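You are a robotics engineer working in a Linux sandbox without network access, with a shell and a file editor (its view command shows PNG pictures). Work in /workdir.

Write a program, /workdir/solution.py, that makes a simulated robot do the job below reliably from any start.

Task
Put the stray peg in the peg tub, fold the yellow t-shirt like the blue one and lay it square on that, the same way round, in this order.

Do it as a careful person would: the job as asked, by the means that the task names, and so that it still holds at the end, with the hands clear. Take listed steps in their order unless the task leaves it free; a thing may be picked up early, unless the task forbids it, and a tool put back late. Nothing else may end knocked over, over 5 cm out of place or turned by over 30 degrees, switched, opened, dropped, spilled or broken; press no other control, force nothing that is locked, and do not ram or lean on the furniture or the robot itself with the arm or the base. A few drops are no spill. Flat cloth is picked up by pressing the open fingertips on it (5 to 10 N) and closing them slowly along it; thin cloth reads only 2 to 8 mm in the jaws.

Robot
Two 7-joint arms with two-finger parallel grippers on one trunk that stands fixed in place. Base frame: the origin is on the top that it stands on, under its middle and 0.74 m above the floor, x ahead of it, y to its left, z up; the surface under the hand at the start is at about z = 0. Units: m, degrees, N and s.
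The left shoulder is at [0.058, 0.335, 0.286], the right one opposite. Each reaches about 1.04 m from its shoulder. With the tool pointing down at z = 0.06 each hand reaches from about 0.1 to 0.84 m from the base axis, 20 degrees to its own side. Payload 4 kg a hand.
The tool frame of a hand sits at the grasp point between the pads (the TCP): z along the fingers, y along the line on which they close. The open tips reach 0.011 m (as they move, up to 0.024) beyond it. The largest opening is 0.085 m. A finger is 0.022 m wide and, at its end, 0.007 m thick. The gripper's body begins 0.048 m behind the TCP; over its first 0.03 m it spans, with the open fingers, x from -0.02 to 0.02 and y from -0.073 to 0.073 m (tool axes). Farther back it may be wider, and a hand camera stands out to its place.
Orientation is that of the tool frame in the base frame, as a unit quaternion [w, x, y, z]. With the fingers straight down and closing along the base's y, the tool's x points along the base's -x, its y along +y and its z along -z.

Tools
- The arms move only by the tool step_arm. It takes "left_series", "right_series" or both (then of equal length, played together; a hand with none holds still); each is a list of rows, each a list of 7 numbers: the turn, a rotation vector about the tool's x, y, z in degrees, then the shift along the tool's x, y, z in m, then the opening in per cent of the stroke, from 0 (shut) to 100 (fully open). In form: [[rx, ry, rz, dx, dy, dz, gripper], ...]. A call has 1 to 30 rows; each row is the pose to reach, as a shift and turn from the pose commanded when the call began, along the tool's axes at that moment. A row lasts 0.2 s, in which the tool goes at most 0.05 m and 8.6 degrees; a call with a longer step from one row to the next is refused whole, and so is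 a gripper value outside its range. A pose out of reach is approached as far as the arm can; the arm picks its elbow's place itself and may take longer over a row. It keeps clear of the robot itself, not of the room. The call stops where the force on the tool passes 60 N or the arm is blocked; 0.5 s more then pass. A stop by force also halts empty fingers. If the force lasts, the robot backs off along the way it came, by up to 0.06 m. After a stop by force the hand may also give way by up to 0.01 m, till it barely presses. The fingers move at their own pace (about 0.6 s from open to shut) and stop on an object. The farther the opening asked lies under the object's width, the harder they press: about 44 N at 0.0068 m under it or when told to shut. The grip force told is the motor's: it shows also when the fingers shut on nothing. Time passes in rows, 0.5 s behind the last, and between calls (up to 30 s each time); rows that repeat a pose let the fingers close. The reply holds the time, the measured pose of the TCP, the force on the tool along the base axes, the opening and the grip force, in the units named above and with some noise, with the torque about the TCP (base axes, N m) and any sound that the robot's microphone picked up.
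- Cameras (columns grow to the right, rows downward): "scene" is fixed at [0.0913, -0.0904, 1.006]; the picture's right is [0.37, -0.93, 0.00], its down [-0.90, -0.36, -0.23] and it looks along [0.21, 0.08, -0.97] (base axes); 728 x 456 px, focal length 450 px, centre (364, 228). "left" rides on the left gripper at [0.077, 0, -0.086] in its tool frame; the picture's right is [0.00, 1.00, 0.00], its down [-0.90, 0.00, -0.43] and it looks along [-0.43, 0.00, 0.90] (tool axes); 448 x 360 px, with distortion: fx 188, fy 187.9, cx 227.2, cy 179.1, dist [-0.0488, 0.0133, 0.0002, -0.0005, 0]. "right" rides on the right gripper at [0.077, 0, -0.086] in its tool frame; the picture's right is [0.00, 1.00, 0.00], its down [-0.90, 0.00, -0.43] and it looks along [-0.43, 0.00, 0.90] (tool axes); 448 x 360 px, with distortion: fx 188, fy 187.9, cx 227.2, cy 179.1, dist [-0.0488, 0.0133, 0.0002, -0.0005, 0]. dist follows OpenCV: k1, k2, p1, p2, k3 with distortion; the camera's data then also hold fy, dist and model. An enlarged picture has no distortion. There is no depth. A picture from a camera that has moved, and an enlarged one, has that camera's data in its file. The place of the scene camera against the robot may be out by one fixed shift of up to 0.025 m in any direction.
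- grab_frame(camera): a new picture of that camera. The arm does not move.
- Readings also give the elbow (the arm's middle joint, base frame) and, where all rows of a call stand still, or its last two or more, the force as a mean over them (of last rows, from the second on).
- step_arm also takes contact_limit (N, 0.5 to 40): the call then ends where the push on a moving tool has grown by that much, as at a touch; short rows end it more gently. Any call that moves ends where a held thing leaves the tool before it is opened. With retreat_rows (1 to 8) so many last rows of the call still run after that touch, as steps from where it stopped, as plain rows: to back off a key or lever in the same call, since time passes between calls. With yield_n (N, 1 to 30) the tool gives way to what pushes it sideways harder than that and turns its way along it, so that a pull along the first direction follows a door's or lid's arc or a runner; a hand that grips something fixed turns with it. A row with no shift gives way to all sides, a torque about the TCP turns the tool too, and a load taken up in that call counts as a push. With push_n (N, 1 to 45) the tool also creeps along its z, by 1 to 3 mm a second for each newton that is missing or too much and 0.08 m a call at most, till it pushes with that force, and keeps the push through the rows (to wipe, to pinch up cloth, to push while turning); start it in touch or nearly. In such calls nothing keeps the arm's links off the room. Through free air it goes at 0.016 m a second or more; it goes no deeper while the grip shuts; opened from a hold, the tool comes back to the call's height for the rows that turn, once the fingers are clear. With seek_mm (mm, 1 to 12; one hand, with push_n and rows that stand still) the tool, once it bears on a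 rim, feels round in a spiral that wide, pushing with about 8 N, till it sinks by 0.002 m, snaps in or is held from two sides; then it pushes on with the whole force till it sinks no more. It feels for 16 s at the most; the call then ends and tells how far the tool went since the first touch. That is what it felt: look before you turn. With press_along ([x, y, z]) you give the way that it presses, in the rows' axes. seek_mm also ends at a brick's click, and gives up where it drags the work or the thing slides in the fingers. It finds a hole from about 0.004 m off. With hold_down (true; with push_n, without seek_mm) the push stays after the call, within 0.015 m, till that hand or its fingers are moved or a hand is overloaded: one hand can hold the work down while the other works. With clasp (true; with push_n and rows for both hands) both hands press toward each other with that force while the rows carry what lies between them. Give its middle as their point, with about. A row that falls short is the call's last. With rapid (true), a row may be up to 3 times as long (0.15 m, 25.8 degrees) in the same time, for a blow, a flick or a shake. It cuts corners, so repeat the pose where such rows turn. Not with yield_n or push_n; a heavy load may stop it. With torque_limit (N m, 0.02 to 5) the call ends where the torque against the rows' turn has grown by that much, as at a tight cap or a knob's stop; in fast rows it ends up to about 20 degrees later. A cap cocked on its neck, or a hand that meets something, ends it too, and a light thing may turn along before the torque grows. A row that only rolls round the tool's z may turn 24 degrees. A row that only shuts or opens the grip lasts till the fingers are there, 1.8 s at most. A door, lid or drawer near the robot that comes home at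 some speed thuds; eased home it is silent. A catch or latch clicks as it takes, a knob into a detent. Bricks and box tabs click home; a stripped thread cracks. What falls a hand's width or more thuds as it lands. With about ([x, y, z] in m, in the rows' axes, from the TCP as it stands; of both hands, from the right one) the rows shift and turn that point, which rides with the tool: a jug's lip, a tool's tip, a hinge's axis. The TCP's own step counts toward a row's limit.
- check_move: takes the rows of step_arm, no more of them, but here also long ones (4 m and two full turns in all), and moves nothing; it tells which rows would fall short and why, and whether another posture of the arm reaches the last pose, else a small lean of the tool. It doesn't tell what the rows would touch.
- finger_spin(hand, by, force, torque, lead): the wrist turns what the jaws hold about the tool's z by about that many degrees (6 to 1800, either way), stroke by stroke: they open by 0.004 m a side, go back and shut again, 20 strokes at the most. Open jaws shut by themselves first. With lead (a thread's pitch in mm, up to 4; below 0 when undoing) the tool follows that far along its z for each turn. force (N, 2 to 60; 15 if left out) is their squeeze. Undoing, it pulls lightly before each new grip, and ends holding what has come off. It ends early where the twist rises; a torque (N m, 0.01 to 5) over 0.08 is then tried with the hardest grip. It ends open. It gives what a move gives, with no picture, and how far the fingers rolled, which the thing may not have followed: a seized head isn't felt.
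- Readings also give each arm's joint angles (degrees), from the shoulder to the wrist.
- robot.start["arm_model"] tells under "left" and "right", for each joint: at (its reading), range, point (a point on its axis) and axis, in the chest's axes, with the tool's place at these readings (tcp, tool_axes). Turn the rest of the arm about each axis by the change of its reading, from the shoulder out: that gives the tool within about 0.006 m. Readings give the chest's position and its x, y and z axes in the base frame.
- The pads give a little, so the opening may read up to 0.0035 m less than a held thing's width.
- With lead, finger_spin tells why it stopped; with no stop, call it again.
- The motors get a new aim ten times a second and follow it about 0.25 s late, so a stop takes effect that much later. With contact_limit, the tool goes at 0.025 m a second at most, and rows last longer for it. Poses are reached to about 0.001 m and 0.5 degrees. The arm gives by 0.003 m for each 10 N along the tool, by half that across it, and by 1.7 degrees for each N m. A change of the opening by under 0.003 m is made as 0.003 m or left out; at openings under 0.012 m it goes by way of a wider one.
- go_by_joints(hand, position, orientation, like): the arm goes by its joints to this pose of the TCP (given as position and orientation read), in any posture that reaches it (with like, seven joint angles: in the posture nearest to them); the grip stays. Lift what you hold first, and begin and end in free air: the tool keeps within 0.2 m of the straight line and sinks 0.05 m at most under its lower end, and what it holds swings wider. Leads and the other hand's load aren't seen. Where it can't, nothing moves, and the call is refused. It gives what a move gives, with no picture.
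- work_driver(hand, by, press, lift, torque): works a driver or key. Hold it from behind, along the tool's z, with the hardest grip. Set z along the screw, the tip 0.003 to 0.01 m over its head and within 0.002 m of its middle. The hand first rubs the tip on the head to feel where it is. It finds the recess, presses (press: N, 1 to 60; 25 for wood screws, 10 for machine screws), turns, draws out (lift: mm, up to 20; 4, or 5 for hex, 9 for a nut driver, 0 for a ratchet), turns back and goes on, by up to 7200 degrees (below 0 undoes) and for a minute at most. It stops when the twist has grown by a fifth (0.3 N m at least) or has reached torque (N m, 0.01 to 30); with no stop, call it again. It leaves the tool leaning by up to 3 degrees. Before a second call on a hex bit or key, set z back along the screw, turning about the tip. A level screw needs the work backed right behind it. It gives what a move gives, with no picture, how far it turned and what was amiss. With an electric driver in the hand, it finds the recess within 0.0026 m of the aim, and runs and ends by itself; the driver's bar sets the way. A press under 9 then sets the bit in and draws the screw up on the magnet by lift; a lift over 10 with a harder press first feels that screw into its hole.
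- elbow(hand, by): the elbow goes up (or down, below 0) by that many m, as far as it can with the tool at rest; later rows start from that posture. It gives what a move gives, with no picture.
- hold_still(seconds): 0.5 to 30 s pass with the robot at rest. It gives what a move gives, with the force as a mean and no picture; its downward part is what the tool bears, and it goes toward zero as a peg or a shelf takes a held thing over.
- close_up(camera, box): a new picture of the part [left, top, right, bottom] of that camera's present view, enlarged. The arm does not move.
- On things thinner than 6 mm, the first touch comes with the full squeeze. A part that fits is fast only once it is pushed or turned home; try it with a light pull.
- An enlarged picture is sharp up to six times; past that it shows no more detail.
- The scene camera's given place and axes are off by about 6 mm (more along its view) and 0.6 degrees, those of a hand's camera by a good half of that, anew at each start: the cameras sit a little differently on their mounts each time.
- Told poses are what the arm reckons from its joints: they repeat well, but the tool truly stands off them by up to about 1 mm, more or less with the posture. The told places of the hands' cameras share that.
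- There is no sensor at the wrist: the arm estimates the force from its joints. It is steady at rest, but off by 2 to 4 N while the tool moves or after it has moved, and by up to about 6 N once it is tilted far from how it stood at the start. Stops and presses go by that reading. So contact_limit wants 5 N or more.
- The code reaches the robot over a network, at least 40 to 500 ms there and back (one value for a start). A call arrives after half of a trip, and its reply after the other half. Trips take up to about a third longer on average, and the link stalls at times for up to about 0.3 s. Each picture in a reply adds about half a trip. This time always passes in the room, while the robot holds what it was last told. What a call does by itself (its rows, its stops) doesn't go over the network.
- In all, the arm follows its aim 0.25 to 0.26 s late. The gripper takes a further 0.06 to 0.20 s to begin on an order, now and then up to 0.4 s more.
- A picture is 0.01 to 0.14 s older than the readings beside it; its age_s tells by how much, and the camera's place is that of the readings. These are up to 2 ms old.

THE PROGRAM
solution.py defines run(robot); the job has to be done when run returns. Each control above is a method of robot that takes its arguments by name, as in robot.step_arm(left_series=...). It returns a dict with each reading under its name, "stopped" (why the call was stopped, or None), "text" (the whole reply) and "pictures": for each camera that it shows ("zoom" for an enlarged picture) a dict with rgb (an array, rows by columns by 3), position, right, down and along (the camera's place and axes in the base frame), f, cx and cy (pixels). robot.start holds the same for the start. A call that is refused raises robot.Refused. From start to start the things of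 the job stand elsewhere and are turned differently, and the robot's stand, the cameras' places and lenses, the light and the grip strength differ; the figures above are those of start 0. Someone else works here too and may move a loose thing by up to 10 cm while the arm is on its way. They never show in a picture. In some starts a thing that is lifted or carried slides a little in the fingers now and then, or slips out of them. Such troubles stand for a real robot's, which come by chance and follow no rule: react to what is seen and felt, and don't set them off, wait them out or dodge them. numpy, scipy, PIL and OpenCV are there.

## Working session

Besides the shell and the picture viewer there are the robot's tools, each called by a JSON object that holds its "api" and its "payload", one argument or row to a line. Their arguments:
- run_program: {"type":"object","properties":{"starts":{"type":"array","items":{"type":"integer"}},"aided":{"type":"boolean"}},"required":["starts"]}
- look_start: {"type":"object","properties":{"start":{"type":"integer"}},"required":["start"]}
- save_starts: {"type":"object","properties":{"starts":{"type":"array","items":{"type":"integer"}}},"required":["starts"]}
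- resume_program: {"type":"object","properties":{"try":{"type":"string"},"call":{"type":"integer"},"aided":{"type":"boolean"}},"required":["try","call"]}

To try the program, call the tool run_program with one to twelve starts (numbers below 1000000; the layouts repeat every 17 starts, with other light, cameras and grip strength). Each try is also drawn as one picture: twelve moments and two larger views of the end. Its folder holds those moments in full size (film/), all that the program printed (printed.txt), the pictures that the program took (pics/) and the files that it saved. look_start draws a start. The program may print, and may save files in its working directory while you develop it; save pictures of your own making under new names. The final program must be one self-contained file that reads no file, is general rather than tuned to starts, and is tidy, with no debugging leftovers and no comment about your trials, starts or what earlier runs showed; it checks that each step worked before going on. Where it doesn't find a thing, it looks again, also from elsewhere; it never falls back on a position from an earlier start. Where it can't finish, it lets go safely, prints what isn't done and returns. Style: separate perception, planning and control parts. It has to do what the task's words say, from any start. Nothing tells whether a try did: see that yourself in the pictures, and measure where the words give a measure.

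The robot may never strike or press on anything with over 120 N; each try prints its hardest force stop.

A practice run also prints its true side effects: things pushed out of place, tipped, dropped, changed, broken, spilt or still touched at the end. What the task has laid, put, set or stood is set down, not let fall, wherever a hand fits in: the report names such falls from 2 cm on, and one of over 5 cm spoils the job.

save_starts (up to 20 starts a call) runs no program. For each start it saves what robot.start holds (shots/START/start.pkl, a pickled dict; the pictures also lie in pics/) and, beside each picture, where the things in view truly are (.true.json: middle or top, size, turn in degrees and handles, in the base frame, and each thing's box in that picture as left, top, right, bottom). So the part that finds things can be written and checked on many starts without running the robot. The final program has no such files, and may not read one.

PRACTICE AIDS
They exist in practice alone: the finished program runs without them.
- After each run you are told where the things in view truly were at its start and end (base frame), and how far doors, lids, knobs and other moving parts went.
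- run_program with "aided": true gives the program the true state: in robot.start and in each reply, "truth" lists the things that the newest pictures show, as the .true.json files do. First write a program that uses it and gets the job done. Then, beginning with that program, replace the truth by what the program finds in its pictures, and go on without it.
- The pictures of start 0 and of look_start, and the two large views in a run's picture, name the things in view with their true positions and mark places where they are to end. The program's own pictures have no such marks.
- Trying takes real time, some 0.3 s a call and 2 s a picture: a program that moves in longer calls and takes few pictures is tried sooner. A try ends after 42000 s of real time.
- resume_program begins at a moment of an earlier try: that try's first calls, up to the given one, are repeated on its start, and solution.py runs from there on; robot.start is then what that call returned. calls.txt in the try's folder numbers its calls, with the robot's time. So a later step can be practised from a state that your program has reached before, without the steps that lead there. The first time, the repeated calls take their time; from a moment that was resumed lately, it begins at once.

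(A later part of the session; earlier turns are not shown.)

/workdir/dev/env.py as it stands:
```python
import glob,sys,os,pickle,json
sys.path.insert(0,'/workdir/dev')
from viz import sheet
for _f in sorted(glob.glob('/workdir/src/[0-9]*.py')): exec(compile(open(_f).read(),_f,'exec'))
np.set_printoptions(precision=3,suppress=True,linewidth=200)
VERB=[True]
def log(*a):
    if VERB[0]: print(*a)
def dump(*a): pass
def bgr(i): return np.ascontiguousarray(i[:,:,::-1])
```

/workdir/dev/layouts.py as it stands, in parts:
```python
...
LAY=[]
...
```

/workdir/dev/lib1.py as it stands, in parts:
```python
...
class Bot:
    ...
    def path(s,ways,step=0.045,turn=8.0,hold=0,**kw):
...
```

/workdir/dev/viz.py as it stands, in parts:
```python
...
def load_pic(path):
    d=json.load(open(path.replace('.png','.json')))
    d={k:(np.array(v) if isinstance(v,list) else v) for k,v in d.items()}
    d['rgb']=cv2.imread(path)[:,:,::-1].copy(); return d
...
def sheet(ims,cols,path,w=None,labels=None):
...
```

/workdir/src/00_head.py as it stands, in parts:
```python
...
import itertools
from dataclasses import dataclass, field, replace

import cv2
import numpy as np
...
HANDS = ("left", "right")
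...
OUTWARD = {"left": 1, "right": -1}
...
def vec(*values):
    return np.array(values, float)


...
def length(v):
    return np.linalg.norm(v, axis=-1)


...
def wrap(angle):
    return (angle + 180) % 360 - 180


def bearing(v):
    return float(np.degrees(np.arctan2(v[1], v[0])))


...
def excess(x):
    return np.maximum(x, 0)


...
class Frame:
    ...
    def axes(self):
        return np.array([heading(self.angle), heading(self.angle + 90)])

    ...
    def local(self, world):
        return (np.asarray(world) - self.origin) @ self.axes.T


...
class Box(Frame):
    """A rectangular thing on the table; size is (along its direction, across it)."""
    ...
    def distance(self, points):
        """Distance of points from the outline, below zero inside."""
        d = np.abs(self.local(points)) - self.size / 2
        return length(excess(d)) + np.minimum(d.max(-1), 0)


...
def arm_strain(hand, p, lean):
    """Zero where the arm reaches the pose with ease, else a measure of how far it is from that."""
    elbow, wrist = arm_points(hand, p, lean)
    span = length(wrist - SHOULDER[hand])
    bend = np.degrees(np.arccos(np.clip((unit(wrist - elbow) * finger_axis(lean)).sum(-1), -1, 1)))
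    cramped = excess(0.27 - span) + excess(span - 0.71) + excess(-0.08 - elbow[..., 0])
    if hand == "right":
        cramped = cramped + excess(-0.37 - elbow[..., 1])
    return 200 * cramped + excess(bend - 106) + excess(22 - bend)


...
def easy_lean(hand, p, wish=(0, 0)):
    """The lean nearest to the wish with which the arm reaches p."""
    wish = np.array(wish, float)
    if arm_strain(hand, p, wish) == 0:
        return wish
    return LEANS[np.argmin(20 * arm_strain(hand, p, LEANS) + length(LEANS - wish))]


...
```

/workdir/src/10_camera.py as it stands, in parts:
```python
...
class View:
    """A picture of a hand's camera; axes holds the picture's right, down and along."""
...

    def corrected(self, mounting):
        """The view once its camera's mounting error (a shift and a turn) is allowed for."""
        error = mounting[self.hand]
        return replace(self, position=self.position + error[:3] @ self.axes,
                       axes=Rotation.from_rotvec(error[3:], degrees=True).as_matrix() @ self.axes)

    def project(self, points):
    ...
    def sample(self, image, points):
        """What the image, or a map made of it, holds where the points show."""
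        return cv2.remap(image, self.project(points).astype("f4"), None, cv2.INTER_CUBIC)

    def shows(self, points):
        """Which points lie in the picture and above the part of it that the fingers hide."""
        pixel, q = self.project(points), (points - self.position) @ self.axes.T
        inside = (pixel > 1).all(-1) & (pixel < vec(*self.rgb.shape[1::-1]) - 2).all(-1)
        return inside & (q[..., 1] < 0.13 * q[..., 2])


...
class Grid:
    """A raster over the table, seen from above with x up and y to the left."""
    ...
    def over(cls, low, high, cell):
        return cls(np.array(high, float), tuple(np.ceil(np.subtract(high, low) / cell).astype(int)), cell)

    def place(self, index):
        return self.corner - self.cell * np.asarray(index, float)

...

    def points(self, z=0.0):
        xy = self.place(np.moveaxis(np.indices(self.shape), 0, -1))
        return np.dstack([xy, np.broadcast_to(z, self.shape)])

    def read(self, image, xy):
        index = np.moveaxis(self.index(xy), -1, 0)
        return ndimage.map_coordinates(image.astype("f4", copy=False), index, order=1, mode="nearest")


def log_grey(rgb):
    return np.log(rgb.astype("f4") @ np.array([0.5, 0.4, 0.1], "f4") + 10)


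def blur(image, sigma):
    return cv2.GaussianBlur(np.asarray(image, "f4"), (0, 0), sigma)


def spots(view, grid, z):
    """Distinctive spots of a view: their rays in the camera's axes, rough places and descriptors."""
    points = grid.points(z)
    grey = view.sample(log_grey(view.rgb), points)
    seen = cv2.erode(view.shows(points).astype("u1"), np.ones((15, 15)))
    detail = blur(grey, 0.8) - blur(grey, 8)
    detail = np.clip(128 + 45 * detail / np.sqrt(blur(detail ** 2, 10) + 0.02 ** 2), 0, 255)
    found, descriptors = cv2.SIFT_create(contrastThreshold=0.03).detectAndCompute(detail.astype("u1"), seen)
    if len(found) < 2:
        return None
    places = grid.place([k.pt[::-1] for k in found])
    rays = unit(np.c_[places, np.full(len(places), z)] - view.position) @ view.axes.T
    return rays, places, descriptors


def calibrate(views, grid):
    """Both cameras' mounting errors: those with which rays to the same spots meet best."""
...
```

View /workdir/pics/a.png

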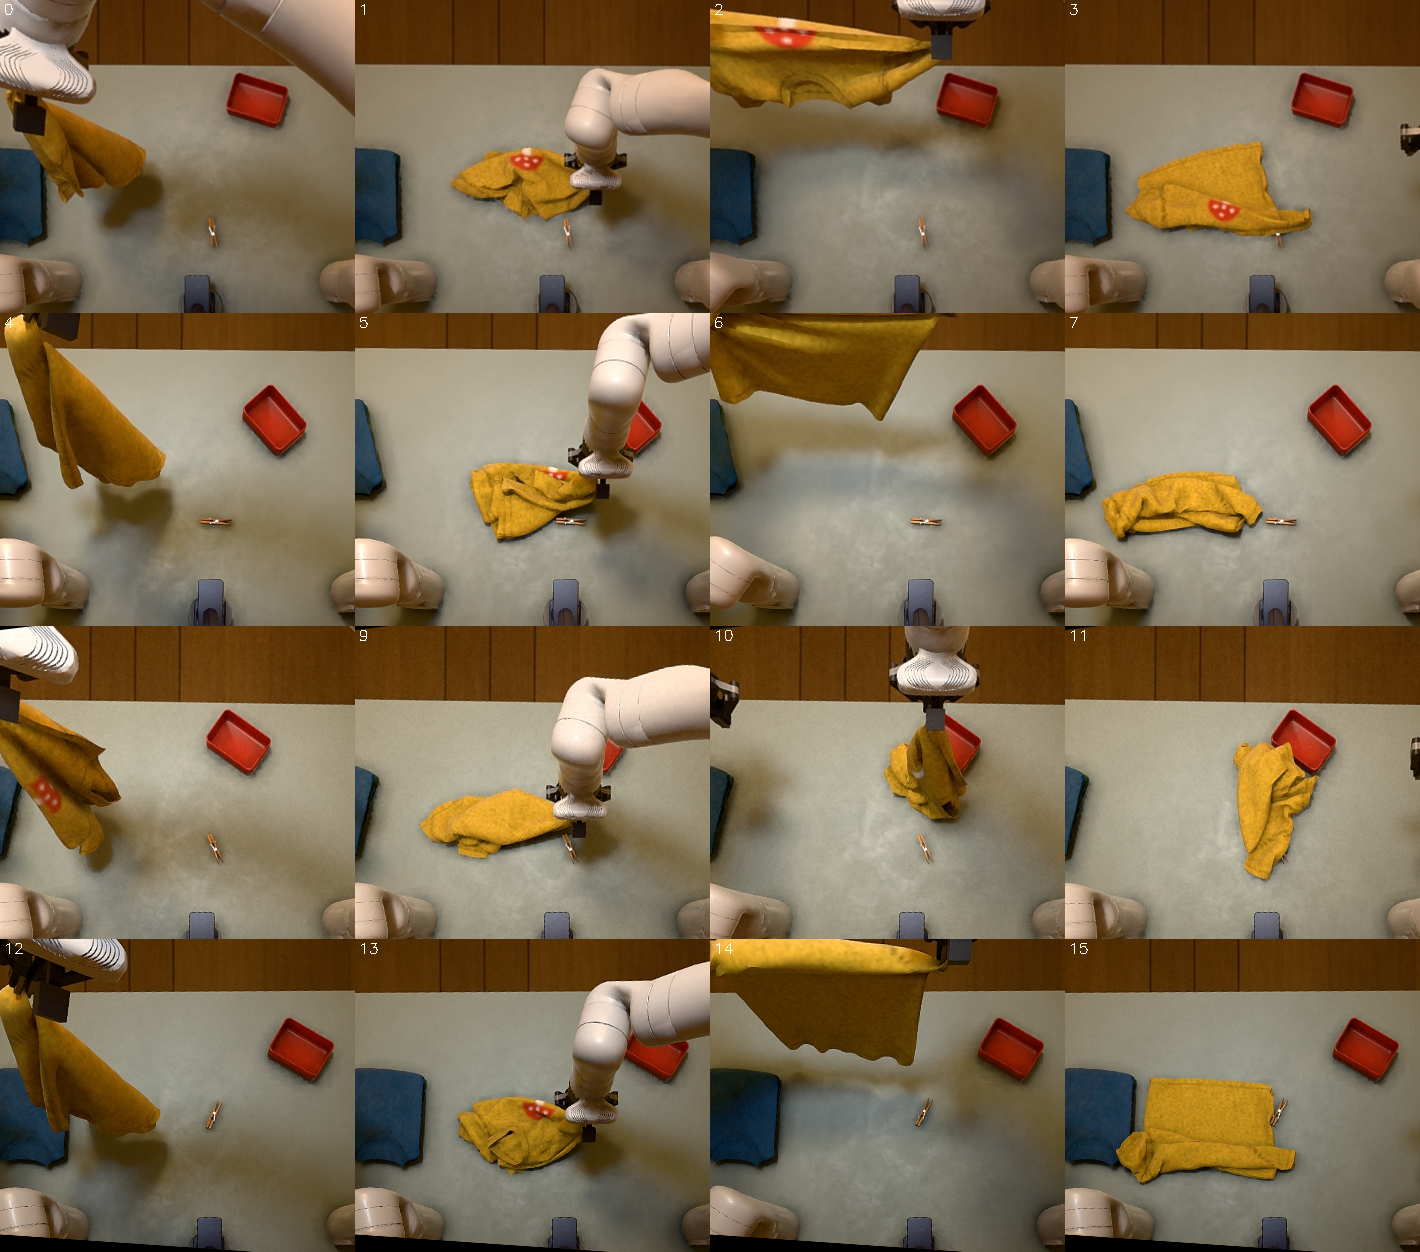

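```bash
cd /workdir/src && cat > 11_relief.py <<'E'


# ======================================================================================
# Perception: the table from above
# ======================================================================================

TABLE_GREY = vec(130, 124, 104)


class Colours:
    """Sorts the pixels of a balanced picture by what they may show."""

    def __init__(self, rgb):
        self.rgb = blur(rgb, 0.7) + 4
        r, g, b = np.moveaxis(self.rgb, -1, 0)
        self.warm, self.deep = np.log(r / g), np.log(g / b)
        self.yellow = ((self.deep + (g - b) / 100 > 1.5) & (self.warm > 0.08 * self.deep)
                       & (self.warm < 0.28 + 0.11 * self.deep))
        self.red = self.warm > 0.42 + 0.3 * self.deep
        self.blue = (self.warm < -0.15) & (self.deep < 0.15)
        self.wood = (self.warm > 0.16 + 0.2 * self.deep) & ~self.red & ~self.yellow
        self.grey = (np.abs(self.warm - 0.22 * self.deep) < 0.14) & (self.deep < 0.9) & (g > 45) & ~self.yellow


def disc(radius):
    size = 2 * int(round(radius)) + 1
    return cv2.getStructuringElement(cv2.MORPH_ELLIPSE, (size, size))


def morph(mask, operation, radius):
    return cv2.morphologyEx(mask.astype("u1"), operation, disc(radius)) > 0


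def blobs(mask, least=1):
    """The connected parts of a mask with at least so many cells, largest first."""
    _, labels, stats, _ = cv2.connectedComponentsWithStats(mask.astype("u1"))
    sizes = stats[:, cv2.CC_STAT_AREA]
    return [labels == k for k in np.argsort(-sizes) if k and sizes[k] >= least]


def largest(mask):
    parts = blobs(mask)
    return parts[0] if parts else np.zeros_like(mask)


def enclosing_box(grid, mask, top=0.0):
    """The smallest box round a mask, directed along its longer side."""
    middle, size, angle = cv2.minAreaRect(np.argwhere(mask).astype("f4"))
    size = (np.array(size) + 1) * grid.cell
    return Box(grid.place(middle), angle + 90 * (size[1] > size[0]), np.sort(size)[::-1], top)


@dataclass
class Plate:
    """What a camera sees from one place (eye), drawn as if all of it lay on the table."""
    grid: Grid
    rgb: np.ndarray
    seen: np.ndarray
    eye: np.ndarray

    @classmethod
    def of(cls, views, grid):
        """Join views from one place; close-ups count for more than the whole picture."""
        points = grid.points()
        total, weights = np.zeros(points.shape, "f4"), np.zeros(grid.shape, "f4")
        for view in views:
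            pixel = length(view.position - points.mean((0, 1))) / view.focal[0]
            sharp = blur(view.rgb, max(0.3, 0.45 * grid.cell / pixel))
            inside = cv2.distanceTransform(view.shows(points).astype("u1"), cv2.DIST_L2, 3)
            weight = np.minimum(inside, 5) * (view.focal[0] / 200) ** 6
            total += weight[..., None] * view.sample(sharp, points)
            weights += weight
        return cls(grid, np.clip(total / np.maximum(weights, 1e-6)[..., None], 0, 255), weights > 0, views[0].position)

    def lifted(self, image, grid, z):
        """An image of this plate drawn on another grid, as if all of it lay at the height z."""
        stretch = np.asarray(self.eye[2] / (self.eye[2] - z))[..., None]
        index = self.grid.index(self.eye[:2] + (grid.cells - self.eye[:2]) * stretch)
        return cv2.remap(np.asarray(image, "f4"), index[..., ::-1].astype("f4"), None, cv2.INTER_LINEAR)


@dataclass
class Relief:
    """Where a cloth lies, how high it is there, and how it looks from straight above."""
    grid: Grid
    mask: np.ndarray
    height: np.ndarray
    rgb: np.ndarray

    @property
    def area(self):
        return self.mask.sum() * self.grid.cell ** 2

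    @property
    def points(self):
        return self.grid.cells[self.mask]

    def outline(self, step=0.003):
        """Evenly spaced points along the edge, counter-clockwise."""
        contours, _ = cv2.findContours(self.mask.astype("u1"), cv2.RETR_EXTERNAL, cv2.CHAIN_APPROX_NONE)
        edge = self.grid.place(max(contours, key=len)[:, 0, ::-1])
        edge = ndimage.gaussian_filter1d(edge, 1.5, axis=0, mode="wrap")
        edge = np.vstack([edge, edge[:1]])
        run = np.r_[0, np.cumsum(length(np.diff(edge, axis=0)))]
        return np.stack([np.interp(np.arange(0, run[-1], step), run, e) for e in edge.T], -1)


def smoothed_costs(costs, step, jump):
    """Sum the costs of the levels along rows and columns, with penalties for changing level."""
    total = np.zeros_like(costs)
    for axis, way in itertools.product((1, 2), (1, -1)):
        run = np.zeros_like(np.moveaxis(costs, axis, 0)[0])
        for cost, out in zip(np.moveaxis(costs, axis, 0)[::way], np.moveaxis(total, axis, 0)[::way]):
            run -= run.min(0)
            best = np.minimum(run, jump)
            best[1:] = np.minimum(best[1:], run[:-1] + step)
            best[:-1] = np.minimum(best[:-1], run[1:] + step)
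            run = cost + best
            out += run
    return total


def weave(plate, mask):
    """The fine pattern of the cloth in the mask, freed of its shading and outline."""
    inner = morph(mask, cv2.MORPH_ERODE, 1).astype("f4")
    grey = log_grey(plate.rgb) * inner

    def mean(image, sigma):
        return blur(image, sigma) / (blur(inner, sigma) + 1e-4)

    detail = (mean(grey, 0.8) - mean(grey, 3)) * inner
    return detail / np.sqrt(mean(detail ** 2, 2.5) + 1e-6)


def relief_of(plates, masks, highest):
    """Measure a cloth that shows in the masks of two plates, by matching its weave level by level."""
    base = plates[0].grid
    places = base.cells[masks[0] & masks[1]]
    grid = Grid.over(places.min(0) - 0.03, places.max(0) + 0.03, base.cell)
    layers = [np.dstack([weave(p, m), m]) for p, m in zip(plates, masks)]
    levels = np.arange(-0.007, highest, 0.002)
    costs = np.empty((len(levels), *grid.shape), "f4")
    for k, z in enumerate(levels):
        a, b = (p.lifted(layer, grid, z) for p, layer in zip(plates, layers))
        costs[k] = 0.25 * np.abs(a[..., 1] - b[..., 1]) - blur(a[..., 0] * b[..., 0], 1.8)
    costs = smoothed_costs(costs, 0.3, 3.5)
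    best = costs.argmin(0).clip(1, len(levels) - 2)
    below, here, above = (np.take_along_axis(costs, best[None] + k, 0)[0] for k in (-1, 0, 1))
    height = levels[best] + 0.002 * np.clip(0.5 * (below - above) / (below - 2 * here + above + 1e-6), -1, 1)
    height = cv2.medianBlur(height.astype("f4"), 5)
    mask = np.logical_and(*(p.lifted(m, grid, height) > 0.5 for p, m in zip(plates, masks)))
    mask = ndimage.binary_fill_holes(largest(morph(mask, cv2.MORPH_OPEN, 2)))
    return Relief(grid, mask, height, sum(p.lifted(p.rgb, grid, height) for p in plates) / 2)


def shirt_mask(plate):
    """Where the yellow shirt shows, its print included."""
    colours, cell = Colours(plate.rgb), plate.grid.cell
    shirt = largest(morph(colours.yellow & plate.seen, cv2.MORPH_OPEN, 0.003 / cell))
    for patch in blobs(colours.red & morph(shirt, cv2.MORPH_CLOSE, 0.03 / cell), 10):
        rim = morph(patch, cv2.MORPH_DILATE, 0.006 / cell) & ~patch
        if shirt[rim].mean() > 0.3 and patch.sum() * cell ** 2 < 0.003:
            shirt |= patch
    shirt |= (colours.rgb.min(-1) > 150) & morph(shirt, cv2.MORPH_CLOSE, 0.012 / cell)
    return ndimage.binary_fill_holes(morph(shirt, cv2.MORPH_CLOSE, 0.003 / cell))
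E
python3 - <<'E'
import re
p='/workdir/src/10_camera.py'; s=open(p).read()
s=s.replace('''    def points(self, z=0.0):
        xy = self.place(np.moveaxis(np.indices(self.shape), 0, -1))
        return np.dstack([xy, np.broadcast_to(z, self.shape)])
''','''    @cached_property
    def cells(self):
        return self.place(np.moveaxis(np.indices(self.shape), 0, -1))

    def points(self, z=0.0):
        return np.dstack([self.cells, np.full(self.shape, z)])
''')
s=s.replace('''    seen = cv2.erode(view.shows(points).astype("u1"), np.ones((15, 15)))
''','''    colours = Colours(np.clip(view.sample(view.rgb, points), 0, 255))
    seen = morph(view.shows(points), cv2.MORPH_ERODE, 7) & morph(~colours.grey, cv2.MORPH_OPEN, 2)
''').replace('detectAndCompute(detail.astype("u1"), seen)','detectAndCompute(detail.astype("u1"), seen.astype("u1"))').replace('0.02 ** 2','0.04 ** 2')
open(p,'w').write(s)
p='/workdir/src/00_head.py'; s=open(p).read()
s=s.replace('from dataclasses import dataclass, field, replace\n','from dataclasses import dataclass, field, replace\nfrom functools import cached_property\n')
open(p,'w').write(s)
E
cd ..; cat >> dev/env.py <<'E'
def draw(R,hm=0.05,size=None,scale=1.0,span=0.56):
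    """colour and height side by side, centred, fixed span; returns images and a point mapper"""
    c=(R.points.min(0)+R.points.max(0))/2; g=Grid.over(c-span/2,c+span/2,span/(size or 374))
    idx=R.grid.index(g.cells)[...,::-1].astype('f4')
    m=cv2.remap(R.mask.astype('u1'),idx,None,cv2.INTER_NEAREST)>0
    a=cv2.remap(R.rgb.astype('f4'),idx,None,cv2.INTER_LINEAR); a=np.where(m[...,None],a,a*0.45)
    h=cv2.remap(R.height.astype('f4'),idx,None,cv2.INTER_LINEAR)
    b=cv2.applyColorMap(np.clip((h+0.003)/hm*255,0,255).astype('u1'),cv2.COLORMAP_TURBO)*m[...,None]
    px=lambda p:tuple(int(round(x)) for x in g.index(np.array(p)[:2])[::-1])
    return bgr(np.clip(a,0,255).astype('u1')),b.astype('u1'),px
E
cat > dev/t4.py <<'E'
from env import *
from viz import load_pic
import time
ims=[];hs=[]
G=Grid.over((0.02,-0.35),(0.75,0.55),0.0015)
for s in (4,11,10):
    d=pickle.load(open(f'/workdir/runs/019_start{s}/survey.pkl','rb'))
    vs=[View.of(h,d[t][h]) for t in ('start','turn','mid','tub','pile') for h in HANDS]
    VERB[0]=False; m=calibrate(vs,Grid.over((0.1,-0.3),(0.62,0.65),0.0015))
    prs=[[View.of(h,d['mid'][h]) for h in HANDS]] if s!=10 else [[View.of(h,load_pic(f'/workdir/runs/{r}_start10/pics/{k:03d}_zoom.png')) for h,k in zip(HANDS,(n,n+1))] for r,n in (('009',86),('010',79),('011',98))]
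    for pr in prs:
        t0=time.time()
        P=[Plate.of([v.corrected(m)],G) for v in pr]; R=relief_of(P,[shirt_mask(p) for p in P],0.09)
        print(s,round(time.time()-t0,1),R.area,np.percentile(R.height[R.mask],[2,10,50,90])*1000)
        a,b,_=draw(R,size=330); ims.append(a); hs.append(b)
sheet(ims+hs,5,'/workdir/pics/a.png')
E
python3 dev/t4.py
```

```text
4 0.2 0.0292545 [-0.891 10.112 36.109 60.556]
11 0.2 0.028395 [ 1.764 12.335 37.662 59.258]
10 0.4 0.13202775 [-3.195 -1.951  0.269  6.077]
10 0.3 0.12096900000000001 [-3.067 -0.917  1.11  12.543]
10 0.3 0.10224 [-3.015 -0.714  2.042 15.649]
```

View /workdir/pics/a.png

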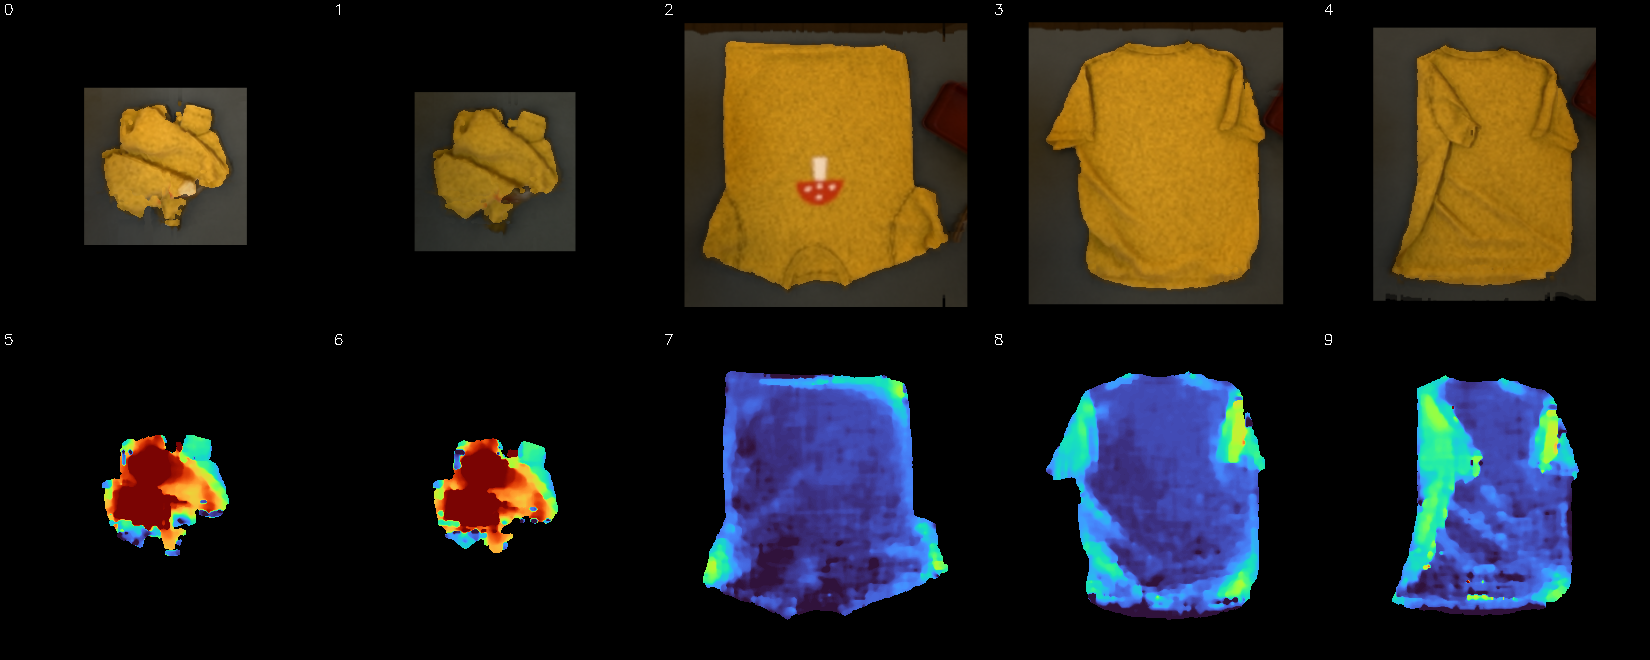

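```bash
cd /workdir/src && python3 - <<'E'
p='11_relief.py'; s=open(p).read()
a=s.index('def weave'); b=s.index('def relief_of')
s=s[:a]+'''def weave(plate, mask):
    """The fine pattern of the cloth in the mask, as far as it changes from left to right."""
    inner = morph(mask, cv2.MORPH_ERODE, 1).astype("f4")

    def mean(image, across, along):
        total, weight = (cv2.GaussianBlur(i, (0, 0), across, sigmaY=along) for i in (image * inner, inner))
        return total / (weight + 1e-4)

    grey = log_grey(plate.rgb)
    detail = (mean(grey, 0.7, 0.7) - mean(grey, 2.5, 0.7)) * inner
    return detail / np.sqrt(mean(detail ** 2, 2, 2) + 1e-6)


'''+s[b:]
s=s.replace("costs[k] = 0.25 * np.abs(a[..., 1] - b[..., 1]) - blur(a[..., 0] * b[..., 0], 1.8)","costs[k] = 0.25 * np.maximum(a[..., 1], b[..., 1]) - blur(a[..., 0] * b[..., 0], 1.8)")
open(p,'w').write(s)
p='10_camera.py'; s=open(p).read()
s=s.replace('''    def corrected(self, mounting):''','''    def balanced(self, gains):
        return replace(self, rgb=np.minimum(self.rgb * gains, 255).astype("f4"))

    def corrected(self, mounting):''')
open(p,'w').write(s)
p='00_head.py'; s=open(p).read()
s=s.replace("excess(-0.37 - elbow[..., 1])","excess(np.minimum(-0.37, p[..., 1] - 0.02) - elbow[..., 1])")
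open(p,'w').write(s)
E
cat > 12_things.py <<'E'


def colour_gains(plates):
    """Factors for red, green and blue that give the table its usual grey in a camera's pictures."""
    table = np.concatenate([p.rgb[largest(Colours(p.rgb).grey & p.seen)] for p in plates])
    return TABLE_GREY / np.median(table, 0) if len(table) > 1000 else np.ones(3)


def table_top(plates):
    """The part of the table that the plates show, as a box; its edges run along the base's axes."""
    grid = plates[0].grid
    top = largest(sum(morph(Colours(p.rgb).grey & p.seen, cv2.MORPH_OPEN, 0.012 / grid.cell) for p in plates) > 0)
    x, y = np.where(top, np.moveaxis(grid.cells, -1, 0), np.nan)
    columns, rows = top.any(0), top.any(1)
    low = vec(-0.1, np.median(np.nanmin(y[rows], 1)))
    high = vec(np.median(np.nanmax(x[:, columns], 0)), np.percentile(np.nanmax(y[rows], 1), 75))
    return Box((low + high) / 2, 0.0, high - low)


def find_box(plate, table, colour, top, sides):
    """The largest thing of a colour that shows whole and whose sides lie in the given range."""
    grid = plate.grid
    mask = plate.lifted(getattr(Colours(plate.rgb), colour), grid, top) > 0.5
    seen = morph(plate.lifted(plate.seen, grid, top) > 0.5, cv2.MORPH_ERODE, 2)
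    mask = morph(mask & (table.distance(grid.cells) < 0.02), cv2.MORPH_CLOSE, 0.004 / grid.cell)
    for part in blobs(morph(ndimage.binary_fill_holes(mask), cv2.MORPH_OPEN, 0.008 / grid.cell), 20):
        box = enclosing_box(grid, part, top)
        fills = part.sum() * grid.cell ** 2 > 0.72 * box.size.prod()
        if fills and seen[part].all() and sides[0] < box.size[1] and box.size[0] < sides[1]:
            return box
    return None


def find_tub(plate, table):
    return find_box(plate, table, "red", 0.04, (0.07, 0.2))


def find_pile(plate, table):
    return find_box(plate, table, "blue", 0.04, (0.15, 0.32))


def find_peg(plate, region):
    """A slim wooden thing in the region (a box), or None."""
    grid = plate.grid
    wood = plate.lifted(Colours(plate.rgb).wood, grid, 0.007) > 0.5
    whole = morph(plate.seen, cv2.MORPH_ERODE, 0.006 / grid.cell) & (region.distance(grid.cells) < 0)
    wood = morph(morph(wood & plate.seen, cv2.MORPH_CLOSE, 0.003 / grid.cell), cv2.MORPH_OPEN, 0.003 / grid.cell)
    for part in blobs(wood, 0.0004 / grid.cell ** 2):
        box = enclosing_box(grid, part, 0.01)
        if whole[part].all() and 0.05 < box.size[0] < 0.1 and 0.008 < box.size[1] < 0.035:
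            places = grid.cells[part]
            return replace(box, angle=bearing(np.linalg.eigh(np.cov(places.T))[1][:, 1]))
    return None


def measure_pile(plates):
    """The top shirt of the pile as a box directed from its collar to its fold, or None."""
    masks = [ndimage.binary_fill_holes(largest(morph(Colours(p.rgb).blue & p.seen, cv2.MORPH_CLOSE, 2)))
             for p in plates]
    if (masks[0] & masks[1]).sum() < 1000:
        return None
    relief = relief_of(plates, masks, 0.09)
    top = float(np.median(relief.height[relief.mask]))
    grid = relief.grid
    face = largest(np.logical_and(*(p.lifted(m, grid, top - 0.004) > 0.5 for p, m in zip(plates, masks))))
    box = enclosing_box(grid, face, top)
    along, across = box.local(grid.cells[face]).T
    middle = np.abs(across) < 0.02
    if along[middle].max() < -along[middle].min():
        box = replace(box, angle=wrap(box.angle + 180))
    return box if 0.15 < box.size[1] and box.size[0] < 0.32 else None
E
cat > 31_eyes.py <<'E'


class Eyes:
    """Takes pictures with the hands' cameras and corrects them."""

    def __init__(self, robot):
        self.robot = robot
        self.mounting = {h: np.zeros(6) for h in HANDS}
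        self.gains = {h: np.ones(3) for h in HANDS}

    def adjusted(self, view):
        return view.corrected(self.mounting).balanced(self.gains[view.hand])

    def whole(self, hand):
        return View.of(hand, self.robot.grab_frame(camera=hand)["pictures"][hand])

    def close_ups(self, whole, points, zoom=2.4):
        """Enlarged pictures that together show the points."""
        size = vec(*whole.rgb.shape[1::-1])
        pixels = whole.project(points)
        low, high = np.clip([pixels.min(0) - 6, pixels.max(0) + 6], 0, size)
        counts = np.clip(np.ceil((high - low) * zoom / size), 1, 2).astype(int)
        tile = np.maximum((high - low) / counts + 8, size / 5)
        views = []
        for index in np.ndindex(*counts):
            corner = np.clip(low + (high - low) * (np.array(index) + 0.5) / counts - tile / 2, 0, size - tile)
            box = [int(v) for v in (*corner, *(corner + tile))]
            views.append(View.of(whole.hand, self.robot.close_up(camera=whole.hand, box=box)["pictures"]["zoom"]))
        return views

    def plate(self, views, grid):
        return Plate.of([self.adjusted(v) for v in views], grid)
E
cd ..; python3 dev/t4.py; cat > dev/t5.py <<'E'
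from env import *
from layouts import LAY
VERB[0]=False
W=Grid.over((0,-0.8),(0.8,0.9),0.002)
for s in range(12):
    d=pickle.load(open(f'/workdir/runs/019_start{s}/survey.pkl','rb')); T=d['truth']
    E=Eyes(None)
    vs={(t,h):View.of(h,d[t][h]) for t in ('start','turn','mid','midfull','tub','pile') for h in HANDS}
    E.gains={h:colour_gains([E.plate([vs[t,h]],W) for t in ('turn','midfull')]) for h in HANDS}
    E.mounting=calibrate([v.balanced(E.gains[v.hand]) for k,v in vs.items() if k[0] in('start','turn','mid')],Grid.over((0.1,-0.3),(0.62,0.65),0.0015))
    P={k:E.plate([v],W) for k,v in vs.items()}
    tb=table_top([P[t,h] for t in ('start','turn','midfull') for h in HANDS])
    def err(b,n):
        if b is None: return 'None'
        return '%s %.0f %s'%(np.round((b.origin-T[n]['centre'][:2])*1000),(b.angle-T[n]['yaw']+45)%90-45,np.round(b.size*1000))
    pl=measure_pile([E.plate([vs['pile',h]],Grid.over((0.05,0.05),(0.7,0.8),0.0015)) for h in HANDS])
    print(s,LAY[s]['X'],tb.origin+tb.size/2,(tb.origin-tb.size/2)[1].round(2),'tub',err(find_tub(P['midfull','right'],tb),'peg tub'),'pile',err(find_pile(P['midfull','left'],tb),'folded blue t-shirt'),'peg',*[err(find_peg(P['midfull',h],tb),'stray peg') for h in HANDS],'PILE',err(pl,'folded blue t-shirt'),pl and (round(pl.angle),round(pl.top,3)))
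E
python3 dev/t5.py
python3 - <<'E'
import sys; sys.path.insert(0,'/workdir/dev')
from env import *
for z in (0.45,0.5,0.54):
  for x,y in ((0.25,0.0),(0.25,0.15),(0.35,0.0),(0.35,0.15)):
    print(z,x,y,[easy_lean(h,vec(x,y+0.16*OUTWARD[h],z),(8,0)) for h in HANDS])
E
```

```text
4 0.2 0.0270495 [-0.957 12.402 36.349 62.407]
11 0.2 0.02688525 [-3.498 10.91  37.793 63.39 ]
10 0.4 0.130842 [-3.099 -2.032  0.311  6.129]
10 0.3 0.119142 [-1.484 -0.864  1.183 12.787]
10 0.3 0.1000215 [-2.132 -0.68   2.206 15.821]
0 0.59 [0.58  0.718] -0.48 tub [0. 1.] 0 [132.  93.] pile [ 8. -2.] 2 [208. 170.] peg [6. 5.] -0 [59. 15.] None PILE [27.  3.] 2 [178. 171.] (-90, 0.036)
1 0.58 [0.58  0.764] -0.43 tub [-1.  1.] -0 [130.  92.] pile [ 9. -6.] 1 [213. 173.] peg [4. 1.] -1 [66. 16.] None PILE [ 7. -2.] 1 [211. 177.] (-27, 0.037)
2 0.58 [0.578 0.712] -0.47 tub [0. 3.] 1 [133.  93.] pile [ 7. -6.] 0 [213. 175.] peg [4. 3.] -1 [68. 19.] [ 5. -1.] 0 [66. 16.] PILE [32.  7.] -2 [178. 160.] (103, 0.037)
3 0.52 [0.532 0.72 ] -0.48 tub [ 1. -0.] -1 [133.  92.] pile [ 9. -2.] 2 [212. 175.] peg None None PILE [ 3. -1.] 1 [220. 181.] (-5, 0.034)
4 0.59 [0.58  0.764] -0.43 tub [-1. -2.] -1 [130.  94.] pile [ 12. -11.] 1 [207. 171.] peg [-2.  3.] 0 [65. 16.] None PILE [11. -4.] 1 [204. 179.] (-20, 0.035)
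5 0.62 [0.628 0.718] -0.48 tub [-1.  2.] -0 [134.  93.] pile [ 5. -5.] 1 [211. 174.] peg [-0.  3.] -2 [66. 18.] None PILE [-1. -2.] -0 [219. 181.] (-18, 0.034)
6 0.66 [0.63 0.72] -0.48 tub [-0.  1.] -0 [133.  93.] pile [ 5. -0.] 2 [213. 176.] peg [2. 8.] 1 [58. 12.] [2. 3.] -1 [60. 12.] PILE [1. 2.] 1 [219. 180.] (13, 0.035)
7 0.48 [0.478 0.77 ] -0.43 tub [2. 0.] -0 [134.  95.] pile [ 7. -3.] 1 [212. 174.] peg None None PILE [5. 0.] 3 [213. 178.] (0, 0.037)
8 0.64 [0.63  0.714] -0.48 tub [0. 1.] -1 [134.  92.] pile [ 6. -2.] 2 [216. 174.] peg None None PILE [3. 1.] 1 [219. 179.] (-5, 0.034)
9 0.57 [0.578 0.72 ] -0.48 tub [-0.  1.] 1 [132.  92.] pile [ 6. -4.] 2 [210. 174.] peg None None PILE [ 5. -3.] 2 [213. 178.] (-13, 0.038)
10 0.62 [0.626 0.712] -0.48 tub [-1.  1.] 1 [135.  94.] pile [ 9. -5.] 2 [207. 172.] peg None None PILE [7. 1.] 3 [213. 178.] (-3, 0.034)
11 0.53 [0.534 0.718] -0.7 tub [ 2. -2.] -1 [132.  95.] pile [ 5. -2.] 1 [213. 175.] peg None None PILE [2. 1.] 2 [221. 181.] (30, 0.036)
0.45 0.25 0.0 [array([8., 0.]), array([ 2., -4.])]
0.45 0.25 0.15 [array([6., 2.]), array([8., 0.])]
0.45 0.35 0.0 [array([8., 0.]), array([8., 0.])]
0.45 0.35 0.15 [array([8., 0.]), array([8., 0.])]
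0.5 0.25 0.0 [array([8., 0.]), array([0., 6.])]
0.5 0.25 0.15 [array([8., 0.]), array([8., 0.])]
0.5 0.35 0.0 [array([8., 0.]), array([8., 0.])]
0.5 0.35 0.15 [array([8., 0.]), array([8., 2.])]
0.54 0.25 0.0 [array([12., -6.]), array([ 2., 18.])]
0.54 0.25 0.15 [array([20.,  6.]), array([12.,  6.])]
0.54 0.35 0.0 [array([10., -4.]), array([10.,  4.])]
0.54 0.35 0.15 [array([12.,  0.]), array([12.,  6.])]
```

View /workdir/pics/a.png

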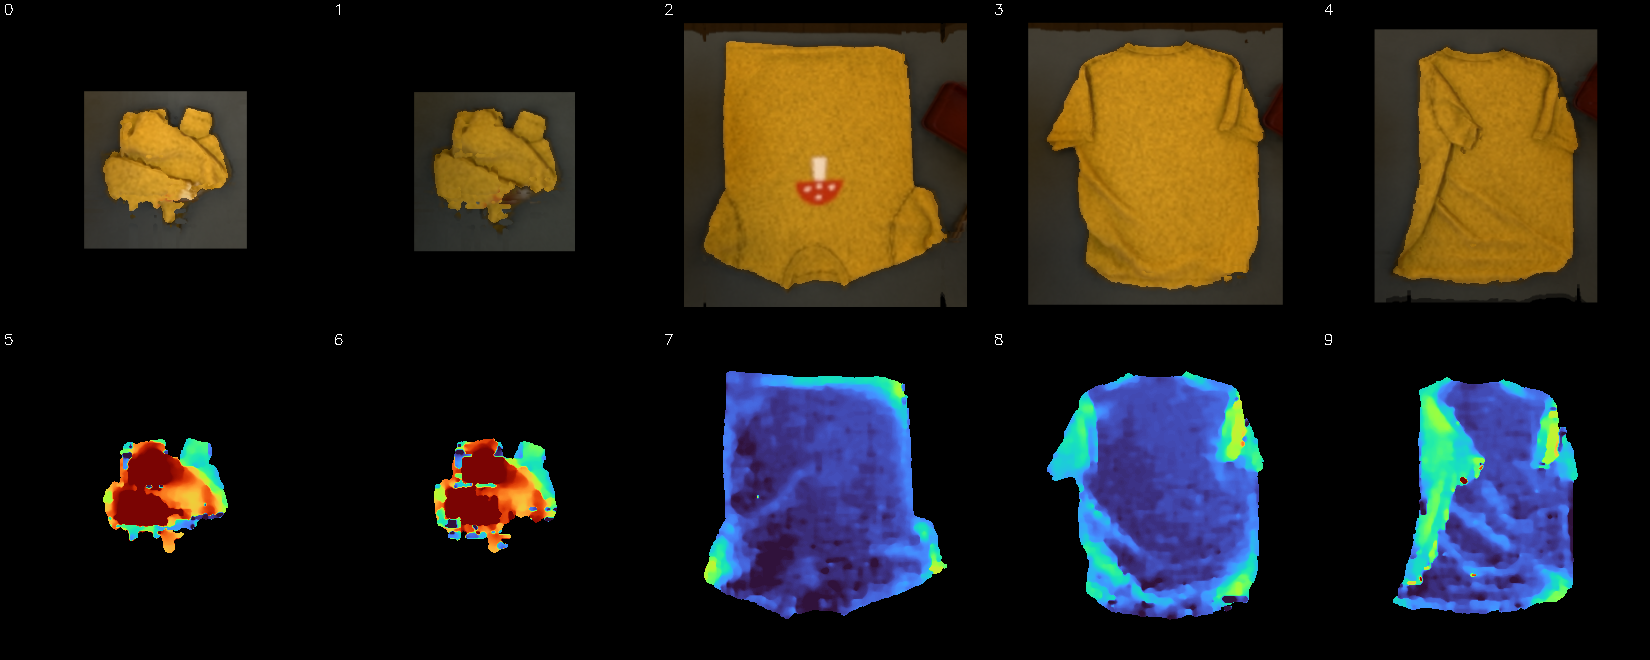

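```bash
cd /workdir; cat > dev/t6.py <<'E'
from env import *
VERB[0]=False
W=Grid.over((0,-0.8),(0.8,0.9),0.003)
rows=[[],[],[],[]]
for s in range(12):
    d=pickle.load(open(f'/workdir/runs/019_start{s}/survey.pkl','rb')); T=d['truth']
    E=Eyes(None)
    vs={(t,h):View.of(h,d[t][h]) for t in ('start','turn','mid','midfull','tub','pile') for h in HANDS}
    E.gains={h:colour_gains([E.plate([vs[t,h]],W) for t in ('turn','midfull')]) for h in HANDS}
    c=np.array(T['stray peg']['centre'][:2]); g=Grid.over(c-0.065,c+0.065,0.001)
    for k,t in enumerate(('turn','tub')):
        p=E.plate([vs[t,'right']],g); C=Colours(p.rgb)
        rows[2*k].append(bgr(p.rgb.astype('u1')))
        w=C.warm-0.2*C.deep
        rows[2*k+1].append(cv2.applyColorMap(np.clip((w+0.05)*700,0,255).astype('u1'),cv2.COLORMAP_TURBO))
sheet(sum(rows,[]),12,'/workdir/pics/a.png')
E
python3 dev/t6.py
```

```text
(no output)
```

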